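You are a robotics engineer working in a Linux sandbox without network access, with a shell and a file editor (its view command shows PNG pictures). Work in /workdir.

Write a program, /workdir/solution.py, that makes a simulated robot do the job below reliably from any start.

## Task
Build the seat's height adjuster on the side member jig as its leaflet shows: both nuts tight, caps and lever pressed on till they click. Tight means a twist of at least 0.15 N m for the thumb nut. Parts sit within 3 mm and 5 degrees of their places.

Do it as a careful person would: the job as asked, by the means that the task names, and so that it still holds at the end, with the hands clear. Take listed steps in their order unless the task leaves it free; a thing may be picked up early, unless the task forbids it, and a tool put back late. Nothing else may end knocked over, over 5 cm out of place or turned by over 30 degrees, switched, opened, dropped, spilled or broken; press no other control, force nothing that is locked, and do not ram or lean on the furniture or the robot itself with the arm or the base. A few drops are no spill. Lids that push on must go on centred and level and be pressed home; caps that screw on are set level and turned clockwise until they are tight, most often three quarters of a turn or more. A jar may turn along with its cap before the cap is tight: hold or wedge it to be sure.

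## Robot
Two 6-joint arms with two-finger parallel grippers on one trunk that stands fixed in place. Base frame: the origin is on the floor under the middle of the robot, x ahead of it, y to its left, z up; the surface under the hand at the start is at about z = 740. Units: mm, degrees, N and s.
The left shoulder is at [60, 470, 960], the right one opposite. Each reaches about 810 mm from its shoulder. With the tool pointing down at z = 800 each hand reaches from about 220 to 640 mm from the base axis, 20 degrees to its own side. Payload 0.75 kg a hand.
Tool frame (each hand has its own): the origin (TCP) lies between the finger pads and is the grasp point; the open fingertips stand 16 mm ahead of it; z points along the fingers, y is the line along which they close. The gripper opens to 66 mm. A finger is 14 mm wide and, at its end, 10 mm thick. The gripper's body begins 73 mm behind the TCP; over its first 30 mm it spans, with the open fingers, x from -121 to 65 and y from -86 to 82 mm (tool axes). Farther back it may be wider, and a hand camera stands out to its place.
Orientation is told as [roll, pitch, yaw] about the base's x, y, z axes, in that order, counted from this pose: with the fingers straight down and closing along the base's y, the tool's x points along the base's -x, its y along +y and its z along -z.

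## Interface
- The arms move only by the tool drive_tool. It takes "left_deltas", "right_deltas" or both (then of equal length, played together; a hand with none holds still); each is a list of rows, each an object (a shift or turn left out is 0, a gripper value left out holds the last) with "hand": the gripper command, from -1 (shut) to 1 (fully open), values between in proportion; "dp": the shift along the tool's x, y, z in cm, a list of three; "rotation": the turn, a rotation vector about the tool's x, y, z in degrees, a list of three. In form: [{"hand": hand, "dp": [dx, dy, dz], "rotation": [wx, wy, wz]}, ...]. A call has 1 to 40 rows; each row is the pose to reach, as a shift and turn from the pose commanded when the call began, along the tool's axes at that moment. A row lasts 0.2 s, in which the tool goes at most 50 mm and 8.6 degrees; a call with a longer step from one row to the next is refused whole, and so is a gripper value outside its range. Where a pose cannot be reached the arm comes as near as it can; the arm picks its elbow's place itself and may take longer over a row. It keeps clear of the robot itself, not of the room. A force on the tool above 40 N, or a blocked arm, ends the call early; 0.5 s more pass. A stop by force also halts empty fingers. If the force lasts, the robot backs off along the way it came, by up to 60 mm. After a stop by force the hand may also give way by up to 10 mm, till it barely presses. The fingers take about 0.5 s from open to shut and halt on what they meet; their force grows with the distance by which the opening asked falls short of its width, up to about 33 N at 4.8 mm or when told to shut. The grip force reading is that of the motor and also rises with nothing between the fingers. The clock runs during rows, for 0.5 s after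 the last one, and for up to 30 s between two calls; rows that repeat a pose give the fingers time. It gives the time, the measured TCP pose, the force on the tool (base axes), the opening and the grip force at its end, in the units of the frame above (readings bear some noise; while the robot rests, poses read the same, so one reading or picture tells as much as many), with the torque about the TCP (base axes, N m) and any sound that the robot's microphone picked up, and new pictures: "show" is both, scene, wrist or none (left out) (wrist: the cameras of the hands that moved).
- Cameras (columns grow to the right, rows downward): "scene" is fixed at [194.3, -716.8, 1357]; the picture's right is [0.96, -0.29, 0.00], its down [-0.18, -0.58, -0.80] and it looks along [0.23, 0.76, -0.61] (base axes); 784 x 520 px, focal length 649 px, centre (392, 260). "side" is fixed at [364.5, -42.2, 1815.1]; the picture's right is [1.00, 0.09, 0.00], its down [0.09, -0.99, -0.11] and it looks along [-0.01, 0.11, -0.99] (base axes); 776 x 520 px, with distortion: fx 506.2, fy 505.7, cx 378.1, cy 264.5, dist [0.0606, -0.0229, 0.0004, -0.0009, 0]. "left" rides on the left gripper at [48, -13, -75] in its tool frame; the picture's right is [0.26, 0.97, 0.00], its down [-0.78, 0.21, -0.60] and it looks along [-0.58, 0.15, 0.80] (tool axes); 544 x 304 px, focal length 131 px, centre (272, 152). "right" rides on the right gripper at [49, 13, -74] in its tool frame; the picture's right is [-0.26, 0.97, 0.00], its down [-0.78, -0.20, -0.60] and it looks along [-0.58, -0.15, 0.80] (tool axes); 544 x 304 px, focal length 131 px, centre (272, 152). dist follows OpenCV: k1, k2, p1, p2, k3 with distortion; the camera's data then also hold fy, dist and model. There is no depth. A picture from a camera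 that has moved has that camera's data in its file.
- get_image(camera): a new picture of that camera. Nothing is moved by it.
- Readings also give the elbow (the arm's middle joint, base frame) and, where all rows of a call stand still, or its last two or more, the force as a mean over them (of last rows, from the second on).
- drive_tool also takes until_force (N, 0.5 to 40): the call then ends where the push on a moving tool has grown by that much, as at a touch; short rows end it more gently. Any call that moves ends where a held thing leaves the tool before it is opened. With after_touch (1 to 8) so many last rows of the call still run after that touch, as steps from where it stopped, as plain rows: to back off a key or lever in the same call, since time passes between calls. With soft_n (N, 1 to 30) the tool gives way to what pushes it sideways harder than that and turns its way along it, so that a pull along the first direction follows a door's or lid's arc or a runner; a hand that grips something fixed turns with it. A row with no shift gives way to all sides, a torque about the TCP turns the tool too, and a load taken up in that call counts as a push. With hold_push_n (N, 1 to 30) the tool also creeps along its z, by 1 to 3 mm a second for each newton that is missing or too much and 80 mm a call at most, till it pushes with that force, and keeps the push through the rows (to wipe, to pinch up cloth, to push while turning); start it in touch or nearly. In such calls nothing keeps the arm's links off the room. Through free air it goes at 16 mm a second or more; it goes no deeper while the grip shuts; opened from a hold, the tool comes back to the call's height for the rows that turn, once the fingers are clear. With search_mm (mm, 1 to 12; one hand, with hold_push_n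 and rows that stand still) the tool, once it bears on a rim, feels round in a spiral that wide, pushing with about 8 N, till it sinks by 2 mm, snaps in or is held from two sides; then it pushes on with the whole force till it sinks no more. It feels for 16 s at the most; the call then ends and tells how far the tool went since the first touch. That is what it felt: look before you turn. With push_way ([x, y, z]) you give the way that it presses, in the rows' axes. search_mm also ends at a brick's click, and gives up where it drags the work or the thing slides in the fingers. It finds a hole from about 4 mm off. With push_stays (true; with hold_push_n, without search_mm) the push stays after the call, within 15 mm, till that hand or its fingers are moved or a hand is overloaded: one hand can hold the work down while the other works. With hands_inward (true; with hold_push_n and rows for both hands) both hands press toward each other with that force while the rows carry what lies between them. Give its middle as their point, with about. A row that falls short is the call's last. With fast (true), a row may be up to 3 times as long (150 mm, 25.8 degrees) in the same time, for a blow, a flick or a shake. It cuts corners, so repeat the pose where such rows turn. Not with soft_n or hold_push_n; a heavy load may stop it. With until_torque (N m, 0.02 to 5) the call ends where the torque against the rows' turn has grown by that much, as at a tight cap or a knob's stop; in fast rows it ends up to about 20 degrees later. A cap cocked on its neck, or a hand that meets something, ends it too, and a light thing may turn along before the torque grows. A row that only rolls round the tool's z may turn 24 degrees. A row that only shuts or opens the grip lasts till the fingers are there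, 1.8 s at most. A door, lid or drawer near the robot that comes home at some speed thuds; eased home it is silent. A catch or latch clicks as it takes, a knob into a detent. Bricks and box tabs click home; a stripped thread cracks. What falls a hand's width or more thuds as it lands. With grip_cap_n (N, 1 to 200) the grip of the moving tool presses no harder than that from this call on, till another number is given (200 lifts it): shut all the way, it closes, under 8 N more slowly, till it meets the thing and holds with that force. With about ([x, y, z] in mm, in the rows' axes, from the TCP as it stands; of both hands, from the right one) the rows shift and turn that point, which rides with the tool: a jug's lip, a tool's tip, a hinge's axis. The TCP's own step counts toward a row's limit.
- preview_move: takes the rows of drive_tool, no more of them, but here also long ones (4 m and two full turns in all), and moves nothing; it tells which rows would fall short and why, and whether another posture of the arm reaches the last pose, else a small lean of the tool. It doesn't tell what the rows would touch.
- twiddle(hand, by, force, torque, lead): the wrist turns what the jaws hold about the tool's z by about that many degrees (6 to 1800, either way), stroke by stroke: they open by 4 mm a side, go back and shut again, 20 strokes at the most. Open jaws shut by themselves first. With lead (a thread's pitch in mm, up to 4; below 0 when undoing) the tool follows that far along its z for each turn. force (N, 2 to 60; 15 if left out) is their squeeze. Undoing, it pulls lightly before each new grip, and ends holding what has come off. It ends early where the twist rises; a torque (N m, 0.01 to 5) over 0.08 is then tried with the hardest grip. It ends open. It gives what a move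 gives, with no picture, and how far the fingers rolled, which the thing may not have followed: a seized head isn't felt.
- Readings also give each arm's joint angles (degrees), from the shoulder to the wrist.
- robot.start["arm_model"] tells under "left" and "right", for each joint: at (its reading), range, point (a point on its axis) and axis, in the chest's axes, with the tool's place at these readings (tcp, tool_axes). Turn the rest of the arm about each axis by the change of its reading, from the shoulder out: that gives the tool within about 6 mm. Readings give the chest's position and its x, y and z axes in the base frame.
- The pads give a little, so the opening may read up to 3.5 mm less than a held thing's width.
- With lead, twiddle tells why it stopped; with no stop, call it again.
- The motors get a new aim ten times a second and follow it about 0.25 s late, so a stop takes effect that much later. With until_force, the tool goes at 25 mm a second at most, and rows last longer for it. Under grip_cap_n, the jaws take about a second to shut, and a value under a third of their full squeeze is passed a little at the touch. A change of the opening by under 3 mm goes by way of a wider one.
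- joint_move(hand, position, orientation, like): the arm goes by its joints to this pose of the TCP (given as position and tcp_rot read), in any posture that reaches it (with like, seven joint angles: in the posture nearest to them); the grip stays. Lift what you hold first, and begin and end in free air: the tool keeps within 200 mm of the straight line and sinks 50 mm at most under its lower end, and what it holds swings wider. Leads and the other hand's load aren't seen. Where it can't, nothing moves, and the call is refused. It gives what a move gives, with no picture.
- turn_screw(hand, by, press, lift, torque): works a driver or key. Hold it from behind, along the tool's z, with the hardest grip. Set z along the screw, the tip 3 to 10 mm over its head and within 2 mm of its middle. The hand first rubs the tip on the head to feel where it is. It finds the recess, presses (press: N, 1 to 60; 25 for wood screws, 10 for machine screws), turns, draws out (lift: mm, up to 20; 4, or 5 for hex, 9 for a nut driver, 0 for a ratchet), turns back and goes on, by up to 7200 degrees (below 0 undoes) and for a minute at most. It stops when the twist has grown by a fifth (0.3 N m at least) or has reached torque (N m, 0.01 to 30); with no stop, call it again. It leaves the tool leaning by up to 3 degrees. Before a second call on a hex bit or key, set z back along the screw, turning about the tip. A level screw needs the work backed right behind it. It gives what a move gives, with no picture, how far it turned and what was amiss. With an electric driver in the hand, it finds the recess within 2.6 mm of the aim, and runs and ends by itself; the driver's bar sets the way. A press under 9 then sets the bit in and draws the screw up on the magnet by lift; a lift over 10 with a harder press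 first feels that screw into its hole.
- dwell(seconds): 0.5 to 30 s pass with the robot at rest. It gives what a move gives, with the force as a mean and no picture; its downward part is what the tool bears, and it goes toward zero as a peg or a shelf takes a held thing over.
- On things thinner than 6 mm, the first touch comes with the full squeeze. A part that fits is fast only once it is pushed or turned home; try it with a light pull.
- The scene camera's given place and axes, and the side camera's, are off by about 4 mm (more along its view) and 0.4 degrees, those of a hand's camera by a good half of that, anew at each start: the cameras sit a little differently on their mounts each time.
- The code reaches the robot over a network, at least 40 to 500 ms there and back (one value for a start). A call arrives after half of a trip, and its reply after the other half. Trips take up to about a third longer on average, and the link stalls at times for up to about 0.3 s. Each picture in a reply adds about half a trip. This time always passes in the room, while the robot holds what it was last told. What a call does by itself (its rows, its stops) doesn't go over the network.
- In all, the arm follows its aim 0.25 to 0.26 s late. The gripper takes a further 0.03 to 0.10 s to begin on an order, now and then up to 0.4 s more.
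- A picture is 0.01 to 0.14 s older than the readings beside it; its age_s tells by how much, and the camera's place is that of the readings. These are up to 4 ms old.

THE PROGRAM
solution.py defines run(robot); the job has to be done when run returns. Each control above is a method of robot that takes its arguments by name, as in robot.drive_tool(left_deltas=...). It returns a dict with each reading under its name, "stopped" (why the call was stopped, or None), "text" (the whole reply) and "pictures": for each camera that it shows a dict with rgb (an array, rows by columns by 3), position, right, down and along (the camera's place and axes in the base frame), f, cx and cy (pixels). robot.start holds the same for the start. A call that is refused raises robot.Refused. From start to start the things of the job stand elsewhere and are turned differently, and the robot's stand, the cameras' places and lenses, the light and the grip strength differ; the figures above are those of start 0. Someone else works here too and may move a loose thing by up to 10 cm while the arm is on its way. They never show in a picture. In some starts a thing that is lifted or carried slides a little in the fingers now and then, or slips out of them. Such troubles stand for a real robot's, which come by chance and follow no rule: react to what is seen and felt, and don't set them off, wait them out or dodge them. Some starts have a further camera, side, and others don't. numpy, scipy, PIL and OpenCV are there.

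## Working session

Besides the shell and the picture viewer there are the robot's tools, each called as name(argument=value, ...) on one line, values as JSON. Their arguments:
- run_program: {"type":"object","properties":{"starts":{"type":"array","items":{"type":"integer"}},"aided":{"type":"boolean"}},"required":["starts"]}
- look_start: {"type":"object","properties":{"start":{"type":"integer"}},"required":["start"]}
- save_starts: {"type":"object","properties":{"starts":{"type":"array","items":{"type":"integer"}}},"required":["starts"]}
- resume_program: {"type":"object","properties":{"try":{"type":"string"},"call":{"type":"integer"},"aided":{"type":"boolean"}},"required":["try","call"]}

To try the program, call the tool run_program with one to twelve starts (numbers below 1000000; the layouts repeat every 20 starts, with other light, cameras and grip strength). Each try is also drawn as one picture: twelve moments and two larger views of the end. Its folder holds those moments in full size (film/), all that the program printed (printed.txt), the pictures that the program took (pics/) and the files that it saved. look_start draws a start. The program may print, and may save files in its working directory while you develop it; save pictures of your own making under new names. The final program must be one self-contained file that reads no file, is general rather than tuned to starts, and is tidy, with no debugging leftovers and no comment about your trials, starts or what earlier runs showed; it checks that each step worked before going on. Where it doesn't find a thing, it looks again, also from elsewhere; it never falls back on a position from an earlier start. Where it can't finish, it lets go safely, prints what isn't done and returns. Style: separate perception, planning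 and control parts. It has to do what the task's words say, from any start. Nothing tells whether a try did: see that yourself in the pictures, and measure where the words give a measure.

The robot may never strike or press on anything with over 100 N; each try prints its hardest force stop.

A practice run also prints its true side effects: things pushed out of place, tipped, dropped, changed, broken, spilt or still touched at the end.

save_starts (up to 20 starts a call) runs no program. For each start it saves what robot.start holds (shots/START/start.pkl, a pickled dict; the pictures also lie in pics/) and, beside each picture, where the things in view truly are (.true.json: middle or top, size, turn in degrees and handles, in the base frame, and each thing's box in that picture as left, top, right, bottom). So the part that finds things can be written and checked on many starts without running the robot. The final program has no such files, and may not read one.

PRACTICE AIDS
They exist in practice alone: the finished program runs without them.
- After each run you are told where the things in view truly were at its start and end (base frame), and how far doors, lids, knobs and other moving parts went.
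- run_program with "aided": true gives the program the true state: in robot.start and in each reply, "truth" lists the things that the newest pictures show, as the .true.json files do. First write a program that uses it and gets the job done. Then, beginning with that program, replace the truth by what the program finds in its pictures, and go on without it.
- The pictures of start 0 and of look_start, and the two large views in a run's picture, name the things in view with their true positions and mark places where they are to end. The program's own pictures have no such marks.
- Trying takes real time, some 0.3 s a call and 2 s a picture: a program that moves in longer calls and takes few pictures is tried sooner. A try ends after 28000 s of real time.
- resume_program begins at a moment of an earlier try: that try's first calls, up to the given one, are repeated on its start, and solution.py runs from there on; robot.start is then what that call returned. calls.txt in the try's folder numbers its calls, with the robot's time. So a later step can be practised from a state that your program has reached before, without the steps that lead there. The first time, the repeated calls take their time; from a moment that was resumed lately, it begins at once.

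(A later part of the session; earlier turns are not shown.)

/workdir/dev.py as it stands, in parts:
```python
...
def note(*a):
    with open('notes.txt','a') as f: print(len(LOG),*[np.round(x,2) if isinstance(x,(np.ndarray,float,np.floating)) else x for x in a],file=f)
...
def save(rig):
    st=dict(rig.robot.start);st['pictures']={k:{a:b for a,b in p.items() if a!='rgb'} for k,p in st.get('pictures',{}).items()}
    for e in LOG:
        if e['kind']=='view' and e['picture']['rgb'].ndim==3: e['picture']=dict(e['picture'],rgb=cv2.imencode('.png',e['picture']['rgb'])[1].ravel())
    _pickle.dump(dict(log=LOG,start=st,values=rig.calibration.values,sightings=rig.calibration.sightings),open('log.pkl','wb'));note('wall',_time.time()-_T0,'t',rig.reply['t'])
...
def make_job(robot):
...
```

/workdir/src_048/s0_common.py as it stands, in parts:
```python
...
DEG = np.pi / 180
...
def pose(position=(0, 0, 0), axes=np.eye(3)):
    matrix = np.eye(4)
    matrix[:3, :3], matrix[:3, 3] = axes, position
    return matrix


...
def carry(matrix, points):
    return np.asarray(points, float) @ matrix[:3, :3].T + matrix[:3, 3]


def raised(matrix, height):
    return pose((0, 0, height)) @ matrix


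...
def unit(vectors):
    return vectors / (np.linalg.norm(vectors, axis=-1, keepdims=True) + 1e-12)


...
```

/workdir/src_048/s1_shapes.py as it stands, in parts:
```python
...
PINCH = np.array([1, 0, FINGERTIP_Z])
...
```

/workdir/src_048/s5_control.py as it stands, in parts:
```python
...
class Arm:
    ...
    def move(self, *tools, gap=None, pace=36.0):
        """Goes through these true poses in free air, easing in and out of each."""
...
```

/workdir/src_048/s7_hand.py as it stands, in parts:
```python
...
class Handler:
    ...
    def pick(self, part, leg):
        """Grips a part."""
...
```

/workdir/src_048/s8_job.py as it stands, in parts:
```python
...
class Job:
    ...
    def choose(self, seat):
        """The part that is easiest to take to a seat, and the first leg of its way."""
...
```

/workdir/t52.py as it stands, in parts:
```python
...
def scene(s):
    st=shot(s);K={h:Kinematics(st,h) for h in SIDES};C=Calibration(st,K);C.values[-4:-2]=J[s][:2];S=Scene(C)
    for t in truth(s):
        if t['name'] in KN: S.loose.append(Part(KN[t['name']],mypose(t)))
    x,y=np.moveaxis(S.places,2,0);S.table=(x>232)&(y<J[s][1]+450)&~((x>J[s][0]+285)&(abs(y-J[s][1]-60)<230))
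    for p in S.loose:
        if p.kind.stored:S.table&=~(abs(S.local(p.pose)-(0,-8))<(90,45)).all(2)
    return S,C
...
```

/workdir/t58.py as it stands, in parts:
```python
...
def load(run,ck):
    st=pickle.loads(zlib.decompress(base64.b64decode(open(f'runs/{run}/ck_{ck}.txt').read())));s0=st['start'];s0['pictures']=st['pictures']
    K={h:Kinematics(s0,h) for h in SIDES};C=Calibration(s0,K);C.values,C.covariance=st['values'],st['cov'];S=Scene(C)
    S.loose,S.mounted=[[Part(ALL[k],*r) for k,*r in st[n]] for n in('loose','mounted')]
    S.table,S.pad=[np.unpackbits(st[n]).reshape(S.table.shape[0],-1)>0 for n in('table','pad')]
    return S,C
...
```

```bash
cd /workdir && cat src/s0_common.py src/s6_survey.py
```

```text
"""Builds the seat height adjuster on the side member jig, as its leaflet shows.

Perception  finds the jig and the parts in the hand cameras' pictures, and calibrates the
            arms against the jig.
Planning    chooses the hand, the grasp and the way for each part.
Control     moves the soft arms and works the grippers.
Skills      join these three to look round, to pick and place, and to fit a part.
The job     takes the leaflet's steps in their order and checks each one.

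Lengths are in mm and angles in radians. A pose is a 4 x 4 matrix; a twist is a shift followed
by a rotation vector.
"""
from contextlib import suppress
from copy import copy
from dataclasses import dataclass, field, replace
from functools import cached_property
from itertools import product

import cv2
import numpy as np
from scipy.spatial.transform import Rotation

DEG = np.pi / 180
SIDES = ("left", "right")
TABLE_Z = 740.0
TOOL_DOWN = np.diag([-1.0, 1.0, -1.0])


class Trouble(Exception):
    """A step did not work as planned."""


class Hopeless(Trouble):
    """A step cannot be done, however often it is tried."""


# ======================================================================================
# Geometry
# ======================================================================================

def turn(vector):
    return cv2.Rodrigues(np.asarray(vector, float))[0]


def pose(position=(0, 0, 0), axes=np.eye(3)):
    matrix = np.eye(4)
    matrix[:3, :3], matrix[:3, 3] = axes, position
    return matrix


def level_pose(x, y, z, yaw=0.0):
    return pose((x, y, z), turn((0, 0, yaw)))


def inverse(matrix):
    return pose(-matrix[:3, :3].T @ matrix[:3, 3], matrix[:3, :3].T)


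def carry(matrix, points):
    return np.asarray(points, float) @ matrix[:3, :3].T + matrix[:3, 3]


def raised(matrix, height):
    return pose((0, 0, height)) @ matrix


def twisted(matrix, twist):
    """The pose after a twist along its own axes."""
    return matrix @ pose(twist[:3], turn(twist[3:]))


def twist_between(first, second):
    step = inverse(first) @ second
    return np.r_[step[:3, 3], Rotation.from_matrix(step[:3, :3]).as_rotvec()]


def adjoint(matrix):
    """Maps twists from the frame of a pose to the frame that the pose is given in."""
    axes = matrix[:3, :3]
    return np.block([[axes, np.cross(matrix[:3, 3], axes.T).T], [np.zeros((3, 3)), axes]])


def yaw_of(matrix):
    return np.arctan2(matrix[1, 0], matrix[0, 0])


def wrapped(angle):
    return (angle + np.pi) % (2 * np.pi) - np.pi


def unit(vectors):
    return vectors / (np.linalg.norm(vectors, axis=-1, keepdims=True) + 1e-12)


def spread(shift, angle):
    """Covariance of a twist from its standard deviations in mm and degrees."""
    return np.diag(np.r_[np.ones(3) * shift, np.ones(3) * np.asarray(angle) * DEG] ** 2)


def read_pose(reply, side):
    axes = Rotation.from_euler("xyz", reply[side + "_tcp_rot"], degrees=True).as_matrix()
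    return pose(reply[side + "_position"], axes @ TOOL_DOWN)


class Kinematics:
    """An arm with a ball wrist. Joints: waist, shoulder, elbow, forearm, pitch, roll."""

    def __init__(self, start, side):
        model = start["arm_model"][side]
        points = np.array(model["point"]) + np.round(start["chest position"])
        self.shoulder = points[1]
        self.upper_arm = np.linalg.norm(points[3] - points[1])
        self.forearm = np.linalg.norm(points[5] - points[3])
        self.longest_span = self.upper_arm + self.forearm
        self.hand = np.linalg.norm(np.subtract(model["tcp"], model["point"][5]))

    def frames(self, joints):
        """The tool's pose, and the twist that each joint gives, in the base frame."""
        axes, point, twists = np.eye(3), self.shoulder, []
        lengths = (0, self.upper_arm, self.forearm, 0, self.hand, 0)
        for angle, axis, length in zip(joints, (2, 1, 1, 2, 1, 2), lengths):
            twists.append((point, axes[:, axis]))
            axes = axes @ turn(np.eye(3)[axis] * angle)
            point = point + length * axes[:, 2]
        points, directions = np.swapaxes(twists, 0, 1)
        return pose(point, axes), np.vstack([np.cross(points, directions).T, directions.T])

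    def tool(self, joints):
        return self.frames(joints)[0]

    def wrist(self, tools):
        """From the shoulder to the wrist."""
        return tools[..., :3, 3] - self.hand * tools[..., :3, 2] - self.shoulder

    def joints(self, tools):
        """The elbow-up posture for poses; beyond its reach the arm is stretched toward them."""
        wrist = self.wrist(tools)
        x, y, z = np.moveaxis(wrist, -1, 0)
        a, b, span = self.upper_arm, self.forearm, np.linalg.norm(wrist, axis=-1)
        waist, slope = np.arctan2(y, x), np.arctan2(np.hypot(x, y), z)
        upper = slope - np.arccos(np.minimum(1, (a * a + span * span - b * b) / (2 * a * span)))
        lower = slope + np.arccos(np.minimum(1, (b * b + span * span - a * a) / (2 * b * span)))
        forward, left, up = np.moveaxis(tools[..., :3, :3], (-2, -1), (0, 1))
        outward = np.cos(waist) * forward + np.sin(waist) * left
        aside = np.cos(waist) * left - np.sin(waist) * forward
        across = np.cos(lower) * outward - np.sin(lower) * up
        along = np.sin(lower) * outward + np.cos(lower) * up
        return np.stack([waist, upper, lower - upper, np.arctan2(aside[2], across[2]),
                         np.arccos(np.clip(along[2], -1, 1)), np.arctan2(along[1], -along[0])], -1)

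    def leverage(self, joints):
        """The wrist's distance ahead of the shoulder and of the elbow, in half metres."""
        outer = self.forearm * np.sin(joints[..., 1] + joints[..., 2])
        return np.stack([outer + self.upper_arm * np.sin(joints[..., 1]), outer], -1) / 500


# ======================================================================================
# Skills: looking round, picking and placing, fitting
# ======================================================================================

class Surveyor:
    """Takes the hand cameras round to calibrate the arms and to find the parts."""
    LOOKOUTS = ((420, 70, 950), (380, -30, 970), (400, 170, 970), (440, 20, 1000))
    JIG_VIEWS = ((10, 60, 900, -20, 0), (-30, -20, 870, -75, 0), (-10, 40, 860, -50, 20),
                 (20, 60, 850, 50, 0))
    TABLE_VIEWS = ((330, 90, 930, 0), (330, 300, 930, 0), (530, 300, 940, 0), (520, 110, 930, 12))

    def __init__(self, rig, scene):
        self.rig, self.scene, self.calibration = rig, scene, rig.calibration

    def fit_jig(self, view, reaches):
        expected, covariance = self.calibration.expect(view.side, view.joints)
        into = inverse(self.calibration.place_camera(view))
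        others = [(shape, into @ at) for shape, at in self.scene.things()[1:]]
        return view.fit(JIG, expected, covariance, reaches, others)

    def sight_jig(self, view, anywhere=False):
        """Adds what a view shows of the jig to the calibration; it may be sought all over."""
        fit = self.fit_jig(view, (8, 6, 4, 3, 2, 1.5))
        if anywhere and fit.agreement < 0.8:
            other = first_jig_fit(view, *self.calibration.expect(view.side, view.joints))
            if other.seen > 300 and other.agreement > fit.agreement:
                fit = other
        note('   sight', fit.seen, fit.agreement)
        if fit.agreement > 0.7 and fit.seen > 100:
            self.calibration.add(view.side, view.joints, fit)
            self.calibration.place_camera(view)

    def sight_fingers(self, view):
        expected, covariance = self.calibration.expect(view.side)
        fingers = Fingers(view.gap)
        fits = [view.fit(fingers, expected, covariance, (6, 4, 3, 2, 1.5),
                         first=twisted(expected, np.array([x, y, 0, 0, 0, 0.0])))
                for x in (0, -3, 3) for y in (0, -3, 3)]
        fit = max(fits, key=lambda each: each.agreement)
        if fit.agreement > 0.8:
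            self.calibration.add(view.side, None, fit)
        return fit.agreement > 0.8

    def calibrate(self, arm):
        """Finds the jig with one arm and looks at it from several sides, until the views agree."""
        for x, y, z in self.LOOKOUTS:
            arm.move(hand_pose(x, y * arm.sign, z, 15 * DEG * arm.sign), gap=66)
            lookout = arm.look()
            rough = first_jig_fit(lookout, *self.calibration.expect(arm.side, lookout.joints))
            if rough.agreement < 0.6:
                continue
            views, (jig_x, jig_y, _) = [], (lookout.camera @ rough.pose)[:3, 3]
            for x, y, z, yaw, tilt in self.JIG_VIEWS:
                arm.move(hand_pose(jig_x + x, jig_y + y * arm.sign, z,
                                   yaw * DEG * arm.sign, tilt * DEG))
                views.append(arm.look())
                self.sight_jig(views[-1], anywhere=True)
            views.insert(0, lookout)
            fits = [(view.joints, self.fit_jig(view, (6, 4, 3, 2, 1.5))) for view in views]
            agreeing = [(joints, fit) for joints, fit in fits if fit.agreement > 0.68]
            note('calibrated', arm.side, rough.seen, rough.agreement, *[fit.agreement for _, fit in fits])
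            self.calibration.forget(arm.side)
            for joints, fit in agreeing:
                self.calibration.add(arm.side, joints, fit)
            if len(agreeing) >= len(views) - 1 and sum(map(self.sight_fingers, views[:3])):
                return views
            self.calibration.forget(arm.side)
        raise Trouble(f"the jig was not made out with the {arm.side} hand's camera")

    def scan(self, arm, shift=(0, 0), yaw=0.0):
        """Looks over the arm's half of the table."""
        views, jig_y = [], self.calibration.jig[1, 3]
        for x, y, z, tilt in self.TABLE_VIEWS:
            arm.move(hand_pose(x + shift[0], jig_y + (y + shift[1]) * arm.sign, z,
                               yaw * arm.sign, tilt * DEG), gap=66)
            views.append(arm.look())
            if abs(y) < 200:
                self.sight_jig(views[-1])
        return views

    def search(self, kind, near, misled):
        """Looks for one more part of a kind: round a place first, then all over the table.

        Single views will do for a small part, unless they have misled before.
        """
        scene, views = self.scene, []
        known, look_harder = len(scene.loose_of(kind)), scene.locate if kind.large else scene.comb
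        sides = sorted(SIDES, key=lambda side: np.linalg.norm(
            self.rig.arms[side].kinematics.shoulder - near))

        def found():
            return len(scene.loose_of(kind)) > known

        for x, y, yaw in ((-60, 0, 0), (-40, 70, -35), (-40, -70, 35), (40, 0, 0), (110, 0, 0)):
            arm = self.rig.use(sides[0])
            tool = hand_pose(np.clip(near[0] + x, 290, 560), near[1] + y, 870, yaw * DEG)
            arm.move(arm.aloft(arm.tool), tool, gap=66)
            views.append(arm.look())
            if kind.large or not misled:
                scene.update(views[-1])
            for part, view in product(scene.loose_of(kind), views[:-1]):
                if part in scene.loose and not kind.large:
                    scene.review(part, view)
            if len(views) > 1 and found() and not kind.large:
                return
        look_harder(kind, views)
        for (x, y, yaw), side in product(((0, 0, 0), (-40, 90, 40), (30, -60, -30)), sides):
            if not found():
                views = self.scan(self.rig.use(side), (x, y), yaw * DEG)
                for view in views:
                    scene.update(view)
            if not found():
                look_harder(kind, views)
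        if not found():
            raise Hopeless(f"a {kind.name} is missing")

    def survey(self):
        views = []
        for side in SIDES:
            arm = self.rig.use(side)
            views += self.calibrate(arm) + self.scan(arm)
        for view in views:
            self.calibration.place_camera(view)
            self.scene.update(view)
```

```bash
cd /workdir && cat src/s1_shapes.py
```

```text
# ======================================================================================
# Perception: shapes of the jig, the parts and the fingers
# ======================================================================================

def disc(x, y, radius, first=0, last=360):
    angles = np.linspace(first, last, 48, endpoint=last - first < 360) * DEG
    return np.c_[x + radius * np.cos(angles), y + radius * np.sin(angles)]


def box(x0, x1, y0, y1):
    return np.array([(x0, y0), (x1, y0), (x1, y1), (x0, y1)], float)


def hull(*outlines):
    return cv2.convexHull(np.vstack(outlines).astype(np.float32))[:, 0].astype(float)


def along_outline(outline, spacing):
    """Evenly spaced points on a closed outline, and its direction at each."""
    sides = np.roll(outline, -1, axis=0) - outline
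    ends = np.r_[0, np.cumsum(np.linalg.norm(sides, axis=1))]
    count = max(8, int(ends[-1] / spacing))
    places = (np.arange(count) + 0.5) * ends[-1] / count
    index = np.searchsorted(ends, places) - 1
    directions = unit(sides[index])
    return outline[index] + directions * (places - ends[index])[:, None], directions


class Shape:
    """Flat-topped layers on a common foot: a height map, and points on the edges to look for.

    A layer is (outline, top, edges); a later one replaces the earlier ones where it lies.
    edges names the ends of its wall that show in a picture: "rim", "foot" or both. The walls
    may begin at an overhang, above a narrower foot that does not show.
    """
    CELL = 0.25
    stance = pose()

    def __init__(self, layers, spacing=2.0, overhang=0.0):
        outlines = np.vstack([layer[0] for layer in layers])
        self.corner = outlines.min(0) - 2
        size = np.ceil((outlines.max(0) + 2 - self.corner) / self.CELL).astype(int)
        self.heights = np.zeros(size[::-1], np.float32)
        for outline, top, _ in layers:
            cells = np.round((outline - self.corner) / self.CELL * 16).astype(np.int32)
            cv2.fillPoly(self.heights, [cells], float(top), shift=4)
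        self.core = cv2.erode(self.heights, np.ones((5, 5)))
        self.top = self.length = float(self.heights.max())
        points, directions = [], []
        for outline, _, edges in layers:
            places, ways = along_outline(np.asarray(outline, float), spacing)
            beside = [self.height_at(places + step * ways[:, ::-1] * (1, -1))
                      for step in (-0.4, 0.4)]
            low, high = np.sort(beside, axis=0)
            wall = high > low + 0.1
            for name, level in (("rim", high), ("foot", np.maximum(low, overhang))):
                if name in edges:
                    points.append(np.c_[places, level][wall])
                    directions.append(np.c_[ways, 0 * level][wall])
        self.points, self.directions = np.vstack(points), np.vstack(directions)
        self.showing = len(self.points)
        self.outlines = [np.asarray(outline, float) for outline, top, _ in layers if top > 0]
        self.middle = (outlines.min(0) + outlines.max(0)) / 2
        self.radius = np.linalg.norm(outlines - self.middle, axis=1).max()

    def height_at(self, places, heights=None):
        cells = np.round((places[..., :2] - self.corner) / self.CELL).astype(int)
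        rows, columns = self.heights.shape
        heights = self.heights if heights is None else heights
        return heights[cells[..., 1].clip(0, rows - 1), cells[..., 0].clip(0, columns - 1)]

    def hides(self, points, eye):
        """Which points lie behind the shape as seen from the eye, all in the shape's frame."""
        levels = np.arange(0.5, self.top, 1.0)
        share = (levels - points[:, 2:]) / np.maximum(eye[2] - points[:, 2:], 1)
        places = points[:, None] + share[..., None] * (eye - points)[:, None]
        return ((self.height_at(places, self.core) > levels) & (share > 0)).any(1)


class Toppled(Shape):
    """A round part that is heeled over toward x, made of drums (radius, foot, top) and a bore.

    Of its points those on its outline show, and those on its top face where that is in sight.
    """

    def __init__(self, drums, bore, heel):
        widest, _, length = drums[-1]
        half = length / 2 + 0.15
        super().__init__([(box(-half, half + 1, -widest, widest), 2 * widest + 0.2, "rim")])
        self.drums, self.length = drums, length
        self.stance = pose((0, 0, widest + 0.1), turn((0, heel, 0))) @ pose((0, 0, -half))
        ring = np.insert(disc(0, 0, 1), 2, 0, axis=1)
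        points = [bore * ring[::3] + (0, 0, length)]
        directions = [np.cross((0, 0, 1), ring[::3])]
        for radius, foot, top in drums:
            for z in (foot, *np.arange(foot + 1, top, 1.4), top):
                points.append(radius * ring + (0, 0, z))
                directions.append(np.cross((0, 0, 1), ring) if z in (foot, top)
                                  else 0 * ring + (0, 0, 1))
        self.points, self.showing = carry(self.stance, np.vstack(points)), 90
        self.directions = np.vstack(directions) @ self.stance[:3, :3].T

    def hides(self, points, eye):
        points = carry(inverse(self.stance), points)
        rays = carry(inverse(self.stance), eye) - points
        nearest = -(points * rays)[:, :2].sum(1) / (rays[:, :2] ** 2).sum(1)
        inside = np.zeros(len(points), bool)
        for radius, foot, top in self.drums:
            ends = (np.array([[foot + 0.03], [top - 0.03]]) - points[:, 2]) / (rays[:, 2] + 1e-9)
            passing = points + rays * np.clip(nearest, *np.sort(ends, axis=0))[:, None]
            inside |= np.linalg.norm(passing[:, :2], axis=1) < radius - 0.03
        return inside & ~((points[:, 2] > self.length - 0.1) & (unit(rays)[:, 2] > 0.3))


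# The jig's frame: origin on the table under its middle, x away from the rail, y to the front pivot.
BASE_TOP, BASE_END = 10.0, 149.6
MEMBER_TOP = BASE_TOP + 16
LINK_TOP = MEMBER_TOP + 8.3
PIN_TOP = MEMBER_TOP + 20
RATCHET_TOP = MEMBER_TOP + 29.8
STUD_TOP = MEMBER_TOP + 40
REAR_PIN, FRONT_PIN = (30, -85), (30, 115)
REAR_RAIL_PIN, FRONT_RAIL_PIN = (-65, -115), (-65, 85)
STUDS = ((66, -6), (-6, -6))
MEMBER_OUTLINE = np.array([
    (8.7, 145.9), (4.3, 60.5), (-23.7, 20.4), (-23.7, -41.3), (-2.2, -71.0), (-2.0, -129.7),
    (61.2, -129.6), (83.7, -60.4), (83.7, 30.8), (66.0, 70.4), (57.5, 146.1)])


def jig_shape():
    layers = [(box(-89.5, 89.5, -BASE_END, BASE_END), BASE_TOP, "rim"),
              (box(-79.8, -50.3, -145.1, 139.9), MEMBER_TOP - 0.4, "rim"),
              (MEMBER_OUTLINE, MEMBER_TOP - 0.2, "rim"),
              (disc(35.8, 61.9, 10.9), BASE_TOP, "rim"),
              (disc(45.9, -112.1, 5.9), BASE_TOP, "rim")]
    layers += [(disc(x, y, 4.7), BASE_TOP + 0.55, "rim") for x in (-32, 82) for y in (-140, 140)]
    layers += [(box(-69, -61, y - 2.5, y + 2.5), MEMBER_TOP - 0.2, "rim")
               for y in range(-85, 48, 11)]
    for pin in (REAR_RAIL_PIN, FRONT_RAIL_PIN):
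        layers += [(disc(*pin, 11.7), MEMBER_TOP + 2, "rim"), (disc(*pin, 8), MEMBER_TOP + 9, "")]
    for pin in (REAR_PIN, FRONT_PIN, REAR_RAIL_PIN, FRONT_RAIL_PIN):
        layers += [(disc(*pin, 5), PIN_TOP - 2, ""), (disc(*pin, 3.3), PIN_TOP, "rim")]
    for stud in STUDS:
        layers += [(disc(*stud, 4), STUD_TOP - 1, ""), (disc(*stud, 2.9), STUD_TOP, "rim")]
    return Shape(layers, spacing=3.5)


JIG = jig_shape()
BOTH = "rim foot"
LINK_EYES = ((-49.8, 0, 0), (49.8, 0, 0))


def link_shape(*extras):
    """A bar with an eye at either end; the origin lies midway."""
    layers = [(box(-49.8, 49.8, -10.9, 10.9), 6, BOTH), *extras]
    for radius, top, edges in ((15.85, 6, BOTH), (8.6, 0, "rim")):
        layers += [(disc(x, 0, radius), top, edges) for x in (-49.8, 49.8)]
    return Shape(layers)


def ratchet_shape():
    layers = [(disc(0, 0, 26.7), 29.8, BOTH)]
    layers += [(hull(disc(0, 6, 10.6), disc(x, 12, 10.6)), 29.8, "rim") for x in (-36, 36)]
    layers += [(disc(x, 12, 4.65), 0, "rim") for x in (-36, 36)]
    return Shape(layers + [(box(-3.8, 3.8, -5.6, 5.6), 40.7, "rim")], overhang=11.7)


def lever_shape():
    handle = hull(*[disc(x, y, 9) for x in (74, 119) for y in (-4.7, 4.7)])
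    return Shape([(box(0, 70, -9.5, 9.5), 10, BOTH), (handle, 9.5, BOTH),
                  (disc(0, 0, 18.8), 16, BOTH), (disc(0, 0, 13.3), 11, "rim"),
                  (box(-6.9, 6.9, -4.9, 4.9), 0, "rim")])


def round_shape(*steps, overhang=0.0):
    return Shape([(disc(0, 0, radius), top, edges) for radius, top, edges in steps], 1.5, overhang)


def link_grips(*places):
    return tuple((x, 0, height, yaw, 22) for x, height, yaw in product(places, (-1.5, 1), (0, 180)))


def sector_grips(radius, width):
    x, y = disc(-49.8, 0, radius, -107.5, -107.5)[0]
    return tuple((x, y, height, yaw, width) for height in (-1.5, 1) for yaw in (72.5, -107.5))


def yellow(plan):
    return (plan.blue < -0.1) & (plan.red > 0.03) & (plan.red < 0.6)


def grey(plan):
    return ~plan.table & (plan.blue > 0.05) & (plan.red < 0.35)


@dataclass(eq=False)
class Kind:
    """A kind of part. Its frame lies at its foot."""
    name: str
    count: int
    shape: Shape
    colour: object          # picks its cells from a Plan
    grips: tuple            # (x, y, height of the fingertips, degrees of the hand's yaw, width)
    period: float = 0.0     # the turn after which it looks the same; 0 if it is round
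    bulk: float = 7.0       # the height at which its outline shows best
    stored: float = 0.0     # how far above the table it is laid out
    balance: tuple = (0, 0)  # where its weight acts
    holes: tuple = ((0, 0, 0),)
    pushes: tuple = ()      # like grips: where the fingertips press it home
    sag: float = 0.0        # how far its weight may draw the arm down
    spares: tuple = ()      # grips off its balance, for when there is no room for the others
    tugs: tuple = ()        # grips that would not bear it, but serve to slide it within reach
    slides: tuple = ()      # the steps by which it can slide and stay on its pad's two ribs
    bored: bool = None      # whether its top is open, where that tells how it lies
    righted: object = None  # for a toppled part: the kind that tipping it back about y makes of it
    tipping: float = 90 * DEG   # and by how much

    @property
    def large(self):
        """Whether it can lie askew across other things, rather than topple."""
        return self.shape.radius > 30

    @property
    def tumbles(self):
        """Whether it has to be tipped farther than a hand can lean."""
        return self.tipping > 120 * DEG

    @cached_property
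    def spins(self):
        """The turns about its upright axis that leave it looking the same."""
        return np.array([level_pose(0, 0, 0, yaw) for yaw in
                         np.arange(0, 2 * np.pi - 0.01, self.period or 15 * DEG)])


BUSH = Kind("pivot bush", 2,
            round_shape((12, 2.3, "rim"), (8, 9, BOTH), (7, 10, ""), (5.25, 0, "rim")),
            lambda plan: (abs(plan.blue) < 0.08) & (plan.red > 0.08) & (plan.red < 0.35),
            ((0, 0, 3.7, 0, 16),), bulk=3)
CAP = Kind("retaining cap", 4, round_shape((11.8, 12.5, BOTH), (10, 14, "rim")),
           lambda plan: (plan.red > 0.45) & (plan.blue > -0.35), ((0, 0, 4.0, 0, 24),),
           pushes=((0, 0, 14, 0, 0),), bored=False)
NUT = Kind("thumb nut", 2, round_shape((10.6, 16, BOTH), (4.1, 0, "rim"), overhang=4),
           lambda plan: yellow(plan) | (~plan.table & (plan.shade > 0.25) & (plan.blue < 0.05)),
           ((0, 0, 5.0, 0, 21.5),), bulk=8, bored=True)
HUB_CAP = Kind("hub cap", 1, round_shape((12.8, 12.3, BOTH), (11, 14, "rim")),
               lambda plan: grey(plan) & (plan.shade > -0.35), ((0, 0, 6.5, 0, 26),),
               pushes=((0, 0, 14, 0, 0),))
FRONT_LINK = Kind("front link", 1, link_shape(), lambda plan: grey(plan) & (plan.shade < -0.5),
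                  link_grips(-12, 0, 12), spares=link_grips(-24, 24),
                  period=np.pi, bulk=4, stored=12, holes=LINK_EYES)
TOOTHED_LINK = Kind(
    "toothed link", 1,
    link_shape((hull(disc(-49.8, 0, 15.6), disc(-49.8, 0, 49.5, -131, -84)), 6, BOTH),
               (np.vstack([(-49.8, 0), disc(-49.8, 0, 52, -131, -84)]), 6, "")),
    yellow, link_grips(-20, -10), spares=link_grips(0, 12, 24), tugs=sector_grips(21, 35.5),
    slides=(level_pose(-13, -27, 0, 20 * DEG), level_pose(-8, -19, 0, 14 * DEG),
            level_pose(0, -38, 0), level_pose(0, -28, 0)),
    period=2 * np.pi, bulk=4, stored=12, balance=(-22, -8), holes=LINK_EYES)
RATCHET = Kind("ratchet unit", 1, ratchet_shape(), grey,
               tuple((0, 0, 31, k * 90, (12, 8)[k % 2]) for k in range(4))
               + tuple((0, 0, 17, yaw + half, 53) for yaw in range(-30, 31, 15)
                       for half in (0, 180)),
               period=2 * np.pi, bulk=24, holes=((-36, 12, 0), (36, 12, 0)), sag=9)
LEVER = Kind("height lever", 1, lever_shape(), lambda plan: grey(plan) & (plan.shade < -0.15),
             tuple((x, 0, 2.5, yaw, 19) for x in (38, 50) for yaw in (0, 180))
             + tuple((0, 0, 5, yaw, 37.6) for yaw in (-30, 30, 150, 210)),
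             spares=tuple((92, 0, 2.5, yaw, 27.4) for yaw in (0, 180)),
             period=2 * np.pi, balance=(50, 0),
             pushes=tuple((0, 0, 16, yaw, 29) for yaw in range(0, 360, 15)))
KINDS = (BUSH, CAP, NUT, HUB_CAP, FRONT_LINK, TOOTHED_LINK, RATCHET, LEVER)
FAINT = (BUSH, CAP, HUB_CAP)    # their rims may blur into one


def lying(kind, shape, length, diameter):
    grips = tuple((-1, 0, 3.5, yaw, length if yaw % 180 else diameter) for yaw in (0, 180, 90, 270))
    return replace(kind, shape=shape, grips=grips, period=2 * np.pi, bored=None, righted=kind)


def grips_across(x, height, width):
    return tuple((x, 0, height, yaw, width) for yaw in (0, 180))


NUT_DRUMS = ((7.5, 0.2, 3.8), (10.6, 3.8, 15.7))
LYING_NUT = lying(NUT, Toppled(NUT_DRUMS, 4.1, 90 * DEG), 16, 21.5)
HEELED_NUT = replace(LYING_NUT, shape=Toppled(NUT_DRUMS, 4.1, 52 * DEG), bored=True,
                     grips=grips_across(0, 4.5, 21.5), tipping=52 * DEG)
UPTURNED_NUT = replace(NUT, shape=round_shape((10.6, 12, BOTH), (7.5, 16, ""), (4.1, 0, "rim")),
                       grips=grips_across(-2, 1.5, 21.5), righted=LYING_NUT)
LYING_CAP = lying(CAP, Toppled(((10.6, 0.2, 1.5), (11.8, 1.5, 13.8)), 5, -90 * DEG), 14, 24)
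UPTURNED_CAP = replace(CAP, shape=round_shape((11.8, 14, BOTH), (5, 0, "rim"), overhang=1.5),
                       grips=grips_across(-1, 3, 24), bored=True, righted=CAP, tipping=np.pi)
UPTURNED_BUSH = replace(BUSH, shape=round_shape((12, 10, "rim"), (5.25, 0, "rim"), overhang=7.7),
                        grips=grips_across(-1, 4, 24), bulk=9, righted=BUSH, tipping=np.pi)
POSTURES = {NUT: (NUT, UPTURNED_NUT, HEELED_NUT, LYING_NUT), CAP: (CAP, UPTURNED_CAP, LYING_CAP),
            BUSH: (BUSH, UPTURNED_BUSH)}

# What a part that is taken for one kind may turn out to be: seen from above, and from aslant.
FROM_ABOVE = {kind: (kind if kind is UPTURNED_NUT else NUT, HEELED_NUT, LYING_NUT)
              for kind in POSTURES[NUT]} | dict.fromkeys(POSTURES[CAP], POSTURES[CAP])
FROM_ASLANT = {kind: pair for pair in ((NUT, UPTURNED_NUT), POSTURES[BUSH]) for kind in pair}

FINGERTIP_Z = 17.5
PINCH = np.array([1, 0, FINGERTIP_Z])
CAMERA_PLACE = {"left": (47.65, -12.6, -74.25), "right": (47.65, 12.6, -74.25)}


class Fingers:
    """The fingers at one opening, in the tool's frame: their outline's edges, and their bulk."""

    def __init__(self, gap):
        face = gap / 2 + 0.16
        tip, heel = (7.78, face, FINGERTIP_Z), (-1.82, face, FINGERTIP_Z)
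        back = (7.78, face + 2.33, FINGERTIP_Z)
        lines = ((tip, heel, 5, 0.8), (heel, (-18.09, face + 4.33, -30), 16, 0.8),
                 (back, (15.64, face + 17.81, -20), 12, 0.55))
        points = np.vstack([np.add(a, np.subtract(b, a) * np.linspace(1 / n, end, n)[:, None])
                            for a, b, n, end in lines])
        ways = np.vstack([np.tile(unit(np.subtract(b, a)), (n, 1)) for a, b, n, _ in lines])
        self.points = np.vstack([points, points * (1, -1, 1)])
        self.directions = np.vstack([ways, ways * (1, -1, 1)])
        blade = np.array([tip, heel, back, (-29, face + 7, -60), (20, face + 4, -40),
                          (20, face + 27, -42), (-29, face + 28, -60)])
        drum = np.array([(x, face + y, z) for y in (4, 42) for x, z in
                         ((28, -47), (23, -38), (5, -37), (-45, -70), (28, -66))])
        self.hulls = [hull * (1, sign, 1) for hull in (blade, drum) for sign in (1, -1)]
```

```bash
cd /workdir && cat src/s3_find.py
```

```text
# ======================================================================================
# Perception: finding things by colour
# ======================================================================================

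class Plan:
    """A picture's colours as seen from straight above, true to scale at one height."""

    def __init__(self, view, height, area, cell):
        x0, x1, y0, y1 = area
        self.cell = cell
        x, y = np.meshgrid(np.arange(x0, x1, cell), np.arange(y0, y1, cell))
        self.places = np.dstack([x, y])
        points = np.dstack([x, y, 0 * x + height])
        rays = points - view.camera[:3, 3]
        self.slant = np.linalg.norm(rays[..., :2], axis=2) / -rays[..., 2]
        points = carry(inverse(view.camera), points)
        self.valid = view.shows(points)
        self.shade, self.red, self.blue = np.moveaxis(view.colours_at(view.pixels(points)), 2, 0)
        self.table = np.hypot(self.red, self.blue) < 0.09

    def stamp(self, outlines, yaw, radius):
        """A square mask with the turned outlines filled in."""
        half = int(radius / self.cell)
        mask = np.zeros((2 * half + 1, 2 * half + 1), np.float32)
        for outline in outlines:
            cells = outline @ turn((0, 0, yaw))[:2, :2].T / self.cell + half
            cv2.fillPoly(mask, [np.round(cells * 16).astype(np.int32)], 1.0, shift=4)
        return mask

    def grown(self, mask, margin):
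        size = 2 * round(margin / self.cell) + 1
        return cv2.dilate(mask, cv2.getStructuringElement(cv2.MORPH_ELLIPSE, (size, size)))

    def vote(self, evidence, stamp):
        """For each place of the stamp, the share of it that agrees less the share that does not."""
        signed = np.where(self.valid, 2 * evidence.astype(np.float32) - 1, 0).astype(np.float32)
        return cv2.filter2D(signed, -1, stamp / abs(stamp).sum(), borderType=cv2.BORDER_CONSTANT)


def jig_guesses(view):
    """Likely poses of the jig: a grey plate on the green table, with a dark rail."""
    plan = Plan(view, TABLE_Z + BASE_TOP, (220, 580, -420, 420), 3.0)
    guesses = []
    for yaw in np.arange(-9, 10, 3) * DEG:
        plate = plan.stamp([box(-88, 88, -148, 148)], yaw, 210)
        border = plan.stamp([box(-104, 104, -168, 168)], yaw, 210) - plate
        rail = plan.stamp([box(-78, -54, -140, 140)], yaw, 210)
        score = (plan.vote(~plan.table, plate) + plan.vote(plan.table, border)
                 + 0.5 * plan.vote(plan.shade < -0.45, rail))
        best = np.unravel_index(score.argmax(), score.shape)
        guesses.append((score[best], level_pose(*plan.places[best], TABLE_Z, yaw)))
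    return [guess for _, guess in sorted(guesses, key=lambda pair: -pair[0])]


def first_jig_fit(view, expected, covariance):
    """The best fit of the jig where the camera's place is only roughly known."""
    best = Fit(expected)
    for guess in jig_guesses(view)[:4]:
        for height in (0, -12, 12):
            first = inverse(view.camera) @ raised(guess, height)
            fit = view.fit(JIG, first, covariance, (12, 10, 8, 5, 3, 2, 1.5))
            if fit.agreement * fit.seen > best.agreement * best.seen:
                best = fit
            if best.agreement > 0.88 and best.seen > 350:
                return best
    return best


def part_guesses(view, kind, foot):
    """Poses at which a patch of a part's colour has its outline, each with a score up to 1."""
    shape, (x, y, _) = kind.shape, view.camera[:3, 3]
    area = (max(215, x - 330), min(720, x + 330), y - 330, y + 330)
    plan = Plan(view, foot + kind.bulk, area, 3.0 if kind.period else 2.0)
    evidence, outlines = kind.colour(plan), [each - shape.middle for each in shape.outlines]
    yaws, scores = np.arange(0, kind.period or 0.1, 10 * DEG), []
    for yaw in yaws:
        body = plan.stamp(outlines, yaw, shape.radius + 14)
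        border = plan.grown(body, 10) - plan.grown(body, 3)
        scores.append(plan.vote(evidence, body / body.sum() - border / border.sum()))
    around = plan.stamp([disc(0, 0, 36)], 0, 38) - plan.stamp([disc(0, 0, 22)], 0, 38)
    bare = plan.vote(plan.table, around)
    plausible = bare > -0.45 if foot == TABLE_Z else bare < 0.2 * (foot != TABLE_Z + kind.stored)
    score, guesses = np.max(scores, axis=0) * (plausible & (plan.slant < 1.8)), []
    while score.max() > 0.45 and len(guesses) < kind.count + 2:
        best = np.unravel_index(score.argmax(), score.shape)
        yaw = yaws[np.argmax([each[best] for each in scores])]
        at = level_pose(*plan.places[best], foot, yaw) @ level_pose(*-shape.middle, 0)
        guesses.append((score[best], at))
        score[np.linalg.norm(plan.places - plan.places[best], axis=2) < 20] = 0
    return guesses


def outline_guess(view, kind, foot):
    """The level pose at which a part's rim best follows a view's edges, whatever its colour."""
    shape, (x, y, _) = kind.shape, view.camera[:3, 3]
    rim = np.median(shape.heights[shape.heights > 0])
    plan = Plan(view, foot + rim, (x - 200, x + 200, y - 200, y + 200), 2.0)
    slopes = sum((cv2.Sobel(layer, -1, 1, 0) + 1j * cv2.Sobel(layer, -1, 0, 1)) ** 2
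                 for layer in (plan.shade, plan.red, plan.blue))
    edges = slopes / (abs(slopes) + 0.1) * (plan.valid & (plan.slant < 1.8))
    points = (shape.points[:, :2] - shape.middle) @ (1, 1j)
    normals, on_rim = shape.directions[:, :2] @ (1j, -1), shape.points[:, 2] > rim / 2
    half, best = int(shape.radius / plan.cell) + 3, (-np.inf, None)
    for yaw in np.arange(0, kind.period, 6 * DEG):
        stamp = np.zeros((2 * half + 1, 2 * half + 1), complex)
        cells = np.round(points[on_rim] * np.exp(1j * yaw) / plan.cell) + half + half * 1j
        rows, columns = cells.imag.astype(int), cells.real.astype(int)
        stamp[rows, columns] = (normals[on_rim] * np.exp(1j * yaw)) ** 2
        score = sum(cv2.filter2D(side(edges).astype(np.float32), -1, side(stamp).astype(np.float32),
                                 borderType=cv2.BORDER_CONSTANT) for side in (np.real, np.imag))
        if score.max() > best[0]:
            best = score.max(), level_pose(*plan.places.reshape(-1, 2)[score.argmax()], foot, yaw)
    return best[1] @ level_pose(*-shape.middle, 0)


@dataclass(eq=False)
class Part:
    """A part as last seen: its pose, the weight of the evidence, and the pose's covariance."""
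    kind: Kind
    pose: np.ndarray
    weight: float = 1.0
    doubt: np.ndarray = field(default_factory=lambda: np.zeros((6, 6)))
    agreement: float = 0.0      # of its edges with the last view of it

    @property
    def middle(self):
        return carry(self.pose, np.r_[self.kind.shape.middle, 0])

    def loosen(self, shift, angle):
        """Allows for its having moved by so many mm and degrees."""
        turning = np.ones(3) * angle * (1, 1, 1 if self.kind.period else 0.001)
        self.doubt = self.doubt + spread(shift, turning)

    def turn_by(self, step):
        """Moves it by a pose that is given in its own frame."""
        into = adjoint(inverse(step))
        self.pose, self.doubt = self.pose @ step, into @ self.doubt @ into.T

    def overlaps(self, other):
        return np.linalg.norm(self.middle - other.middle) < 18 or any(
            b.kind.shape.height_at(carry(inverse(b.pose) @ a.pose, a.kind.shape.points)).mean() > 1
            for a, b in ((self, other), (other, self)))

    def fit(self, view, others, reaches=(4, 3, 2, 1.5)):
        """What a view makes of it: the edges' agreement, the share in sight, pose and doubt.

        Its apparent size tells little of its distance, so that is allowed to err.
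        """
        shape, into = self.kind.shape, inverse(view.camera)
        at, others = into @ self.pose, [(other, into @ place) for other, place in others]
        sight = np.r_[at[:3, 3] @ at[:3, :3], 0, 0, 0] * (0.003 + 0.12 / shape.radius)
        total = self.doubt + np.outer(sight, sight)
        picture = view.brass if self.kind is LYING_NUT else view
        fit = picture.fit(shape, at, total, reaches, others)
        share = self.doubt @ np.linalg.inv(total)
        gained = total - np.linalg.inv(np.linalg.inv(total) + fit.information)
        return (fit.agreement, fit.seen / shape.showing,
                twisted(self.pose, share @ twist_between(at, fit.pose)),
                self.doubt - share @ gained @ share.T)

    def coloured(self, view):
        """The share of its outline's inside that has its colour in a view."""
        x, y, z = self.middle
        plan = Plan(view, z + self.kind.bulk, (x - 80, x + 80, y - 80, y + 80), 2.0)
        local = (plan.places - self.pose[:2, 3]) @ self.pose[:2, :2]
        inside = plan.valid & (self.kind.shape.height_at(local) > 0)
        return (self.kind.colour(plan) & inside).sum() / max(1, inside.sum())

    def shows_bore(self, view):
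        """Whether the middle of its top face is darker than a ring round that."""
        shape = self.kind.shape
        rings = [np.insert(np.vstack([disc(0, 0, inner), disc(0, 0, outer)]), 2, shape.length, 1)
                 for inner, outer in ((1, 2.5), (5.6, 6.6))]
        points = carry(inverse(view.camera) @ self.pose @ shape.stance, rings)
        bore, face = view.colours_at(view.pixels(points)) @ (1, 1, 0)
        return np.percentile(face, 10) - np.percentile(bore, 90) > 0.06


def detect(view, kind, foot, others):
    """The parts of a kind that stand at one height."""
    found, eye = [], view.camera[:3, 3]
    for score, guess in part_guesses(view, kind, foot):
        part = Part(kind, guess)
        part.loosen((4, 4, 0.6), (0.1, 0.1, 5))
        agreement, in_sight, part.pose, _ = part.fit(view, others)
        part.weight = score * agreement ** 2 * min(1, 250 / np.linalg.norm(part.middle - eye))
        if part.weight > 0.2 and in_sight > 0.35:
            found.append(part)
    return found


class Scene:
    """What lies where: the loose parts, the mounted ones, and where bare table was seen."""
    AREA, CELL = (180, 800, -720, 600), 2.0

    def __init__(self, calibration):
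        self.calibration = calibration
        self.loose, self.mounted = [], []
        x0, x1, y0, y1 = self.AREA
        self.places = np.dstack(np.meshgrid(np.arange(x0, x1, self.CELL),
                                            np.arange(y0, y1, self.CELL)))
        self.table = np.zeros(self.places.shape[:2], bool)
        self.pad = self.table.copy()

    def things(self, without=None):
        parts = [part for part in self.loose + self.mounted if part is not without]
        return [(JIG, self.calibration.jig)] + [(part.kind.shape, part.pose) for part in parts]

    def loose_of(self, kind):
        return [part for part in self.loose if part.kind.name == kind.name]

    def local(self, at):
        """The map's cells in the frame of a level pose."""
        return (self.places - at[:2, 3]) @ at[:2, :2]

    def track(self, part, view, reaches=(4, 3, 2, 1.5)):
        """Refines a part's pose; tells whether the view shows it there."""
        part.loosen(0.3, 0.1)
        part.agreement, in_sight, at, doubt = part.fit(view, self.things(part), reaches)
        faint = part.kind in FAINT and part.agreement > 0.3 and part.coloured(view) > 0.85
        if (faint or part.agreement > 0.45) and in_sight > 0.12:
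            part.pose, part.doubt = at, doubt
            return True
        return False

    def best_fit(self, kind, guesses, view, shift, angle, favour=0.0, reaches=(4, 3, 2, 1.5)):
        """The part that fits a view best near one of these poses; the first may be favoured."""
        parts = [Part(kind, guess) for guess in guesses]
        for part in parts:
            part.loosen(shift, angle)
            agreement, in_sight, part.pose, part.doubt = part.fit(view, self.things(), reaches)
            part.agreement = agreement * (in_sight > 0.12)
        return max(parts, key=lambda part: part.agreement + favour * (part is parts[0]))

    def support(self, part, views, reaches):
        """Fits a part to several views in turn; tells how much of its outline they bear out."""
        agreements, shares = [], []
        for view in views:
            part.loosen(0.5, 0.3)
            agreement, in_sight, at, doubt = part.fit(view, self.things(), reaches)
            if agreement > 0.45 and in_sight > 0.12:
                part.pose, part.doubt = at, doubt
            agreements.append(agreement)
            shares.append(in_sight)
        sunk = carry(part.pose, part.kind.shape.points)[:, 2].min() < TABLE_Z - 8
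        part.agreement = 0.0 if sunk else np.dot(agreements, shares) / max(sum(shares), 0.6)
        return (part.agreement - 0.4) * sum(shares)

    def locate(self, kind, views):
        """Finds a large part by several views together: it may lie askew on or against things."""
        middle, candidates = pose(np.r_[kind.shape.middle, 0]), self.loose_of(kind)
        self.loose = [part for part in self.loose if part not in candidates]
        slopes = [middle @ pose(axes=turn((x * DEG, y * DEG, 0))) @ inverse(middle)
                  for x, y in product((0, -22, 22), (0, -14, 14))]
        for view, foot in product(views, TABLE_Z + np.array([0, 13, MEMBER_TOP, 50])):
            by_colour = [guess for _, guess in part_guesses(view, kind, foot)[:1]]
            for guess in by_colour + [outline_guess(view, kind, foot)]:
                parts = [Part(kind, guess @ slope) for slope in slopes]
                for part in parts:
                    part.loosen(5, 8)
                merits = [self.support(part, [view], (10, 8, 6, 4, 3, 2, 1.5)) for part in parts]
                candidates += [parts[index] for index in np.argsort(merits)[-2:]]
        for reaches, count in (((8, 5, 3, 2, 1.5), 5), ((4, 3, 2, 1.5), 3), ((3, 2, 1.5), 1)):
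            for part in candidates:
                part.loosen(1.5, 2)
            merits = [self.support(part, views, reaches) for part in candidates]
            candidates = [candidates[index] for index in np.argsort(merits)[-count:]]
        for part in candidates:
            note('   located', kind.name, len(views), part.agreement, part.middle, part.pose[2, :2] / DEG)
            if part.agreement > 0.68:
                part.weight = 1.0
                self.admit(part)

    def each_posture(self, kinds, at, view):
        """For each of these postures of a small part, how it fits a view best about a pose."""
        def score(part):
            if part.kind.bored is None:
                return part.agreement
            return part.agreement + (0.2 if part.shows_bore(view) == part.kind.bored else -0.4)

        scores = {}
        for kind in kinds:
            part = max((self.best_fit(kind, [at @ spin], view, (3, 3, 0.4), (0.1, 0.1, 10))
                        for spin in NUT.spins[::2 if kind.period else 24]), key=score)
            scores[part] = score(part)
        note('   postures', *scores.values())
        return scores

    def refit(self, part, view, postures):
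        """Takes a loose part's pose afresh from a view; gives it, or None if it isn't there."""
        self.loose.remove(part)
        part.loosen((2, 2, 0.3), (0.1, 0.1, 2))
        if part.kind.large:     # its size tells its height
            part.loosen((0, 0, 1.2), (0.6, 0.6, 0))
        there = self.track(part, view)
        top = carry(inverse(view.camera) @ part.pose, [(0, 0, part.kind.shape.top)])
        if part.kind in postures and part.pose[2, 3] < TABLE_Z + PIN_TOP and view.shows(top)[0]:
            scores = self.each_posture(postures[part.kind], part.pose, view)
            favour = 0.15 if part.kind in POSTURES[BUSH] else 0.04
            best = max(scores, key=lambda each: scores[each] + favour * (each.kind is part.kind))
            tells_more = best.kind is not part.kind or best.kind.period or not there
            if best.agreement > 0.48 and tells_more:
                part, there = best, True
        if not there or part.kind.large and part.weight < 1 and part.agreement < 0.7:
            return None
        self.loose.append(part)
        return part

    def jig_as_seen(self, view, *held):
        """The jig's pose for the arm in the posture of this view."""
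        into = inverse(view.camera)
        others = self.things()[1:] + [(part.kind.shape, part.pose) for part in held]
        expected, covariance = self.calibration.expect(view.side, view.joints)
        fit = view.fit(JIG, expected, 4 * covariance,
                       others=[(shape, into @ at) for shape, at in others])
        note('   jig', fit.seen, fit.agreement, (view.camera @ fit.pose - self.calibration.jig)[:3, 3])
        return view.camera @ fit.pose if fit.agreement > 0.6 else self.calibration.jig

    def review(self, part, view):
        """Doubts a part whose edges a near view lacks; forgets it if its colour is gone too."""
        ray = part.middle - view.camera[:3, 3]
        if np.linalg.norm(ray) > 340 or np.hypot(*ray[:2]) > -1.2 * ray[2]:
            return
        probe = Part(part.kind, part.pose)
        probe.loosen((2.5, 2.5, 0.6), (0.1, 0.1, 2))
        agreement, in_sight, _, _ = probe.fit(view, self.things(part))
        if in_sight > 0.5 and agreement < 0.45:
            part.weight = min(part.weight, 0.15)
            note('   review', part.kind.name, agreement, part.coloured(view))
            if part.coloured(view) < 0.5:
                self.loose.remove(part)

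    def update(self, view):
        """Takes in all that a view shows of the table."""
        plan = Plan(view, TABLE_Z, self.AREA, self.CELL)
        table = (plan.valid & plan.table & (plan.slant < 2.2)).astype(np.uint8)
        self.table |= cv2.morphologyEx(table, cv2.MORPH_OPEN, np.ones((3, 3))) > 0
        for part in list(self.loose):
            self.review(part, view)
        jig = [(JIG, self.calibration.jig)]
        for kind in KINDS:
            for height in {0, kind.stored}:
                for part in detect(view, kind, TABLE_Z + height, jig):
                    if not JIG.height_at(carry(inverse(self.calibration.jig), part.middle)):
                        self.admit(part)

    def comb(self, kind, views):
        """Finds small parts by several views together: they may have toppled, or lie on the jig."""
        levels = TABLE_Z + np.array([0, BASE_TOP, MEMBER_TOP, LINK_TOP, RATCHET_TOP])
        for view, foot in product(views, levels):
            for _, guess in part_guesses(view, kind, foot):
                part = Part(kind, guess)
                if (np.linalg.norm(guess[:3, 3] - view.camera[:3, 3]) > 260
                        or abs(self.level_under(part) - foot) > 3
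                        or any(np.linalg.norm((other.pose - guess)[:2, 3]) < 14
                               for other in self.mounted if other.kind is kind)):
                    continue
                parts = self.each_posture(POSTURES.get(kind, [kind]), guess, view)
                part = max(parts, key=lambda each: self.support(each, views, (3, 2, 1.5)))
                part.weight, part.pose[2, 3] = 0.5 * part.agreement, foot
                note('   combed', part.kind.righted is not None, part.middle, *[each.agreement for each in parts], part.coloured(view))
                if part.agreement > (0.62 if kind is CAP else 0.7):
                    self.admit(part)

    def level_under(self, part):
        """How high the known things stand under a part."""
        points = (carry(part.pose, part.kind.shape.points) * 2 + part.middle) / 3
        tops = [np.where(own > 0, own + at[2, 3], TABLE_Z) for shape, at in self.things()
                for own in [shape.height_at(carry(inverse(at), points))]]
        return np.percentile(np.max(tops, axis=0), 70)

    def admit(self, new):
        """Keeps the best supported parts that can lie side by side."""
        rivals = [part for part in self.loose if part.overlaps(new)]
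        if any(part.weight >= new.weight for part in rivals):
            return
        self.loose = [part for part in self.loose if part not in rivals] + [new]
        alike = self.loose_of(new.kind)
        mounted = sum(part.kind.name == new.kind.name for part in self.mounted)
        if len(alike) + mounted > new.kind.count:
            self.loose.remove(min(alike, key=lambda part: part.weight))

    def vacate(self, part):
        """Notes what a part leaves behind when it is lifted: bare table, or its pad."""
        self.loose.remove(part)
        self.table, self.pad = self.ground([part])

    def ground(self, parts):
        """The cells of the table and of the links' pad, with those under these parts."""
        table, pad = self.table.copy(), self.pad.copy()
        for part in parts:
            local, height = self.local(part.pose), part.pose[2, 3] - TABLE_Z
            if height < 5:
                under = (part.kind.shape.height_at(local) > 0).astype(np.uint8)
                table |= cv2.dilate(under, np.ones((7, 7))) > 0
            elif part.kind.stored and height < part.kind.stored + 5:
                pad |= (abs(local) < (105, 68)).all(2)
        return table, pad
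```

```bash
cd /workdir && grep CHECKPOINT runs/048_start567/notes.txt | sed -n 9,10p; cat build.py; cat > x21.py <<'E'
def run(robot):
    job=make_job(robot)
    del job.to_do[:len(job.scene.mounted)]
    try:
        part,leg=job.choose(job.to_do[0]);load=job.handler.pick(part,leg);arm=load.arm
        t0=arm.tool;way=unit((arm.kinematics.shoulder-t0[:3,3])*(1,1,0))
        def say(tag):
            note(tag,carry(arm.tool,PINCH),'q',arm.joints/DEG,'F',arm.force,'gap',arm.gap)
        say('start')
        for pace in (3,6,10):
            try:
                arm.move(raised(t0,34),pace=10);say('up')
                arm.move(pose(way*50)@raised(t0,45),pace=pace);say('in %d'%pace)
            except Trouble as t: note('TROUBLE',pace,t);say('after')
            try:
                arm.move(raised(t0,34),pace=3);say('back')
                arm.move(raised(t0,3),pace=5);say('down')
            except Trouble as t: note('TROUBLE back',pace,t);say('after')
    finally:
        save(job.rig)
E
python3 build.py runs/048_start567/ck_8.txt dev.py x21.py
```

```text
292 CHECKPOINT 8 call 318
373 CHECKPOINT 9 call 408
import sys,glob
def core(upto='9'): return ''.join(open(f).read() for f in sorted(glob.glob('/workdir/src/s*.py')) if f.split('/')[-1][1]<=upto)
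if __name__=='__main__':
    open('/workdir/core.py','w').write(core())
    open('/workdir/solution.py','w').write(core()+''.join('\n\n'+(f'STATE="{open(f).read()}"' if f.endswith('.txt') else open(f).read()) for f in sys.argv[1:]))
```

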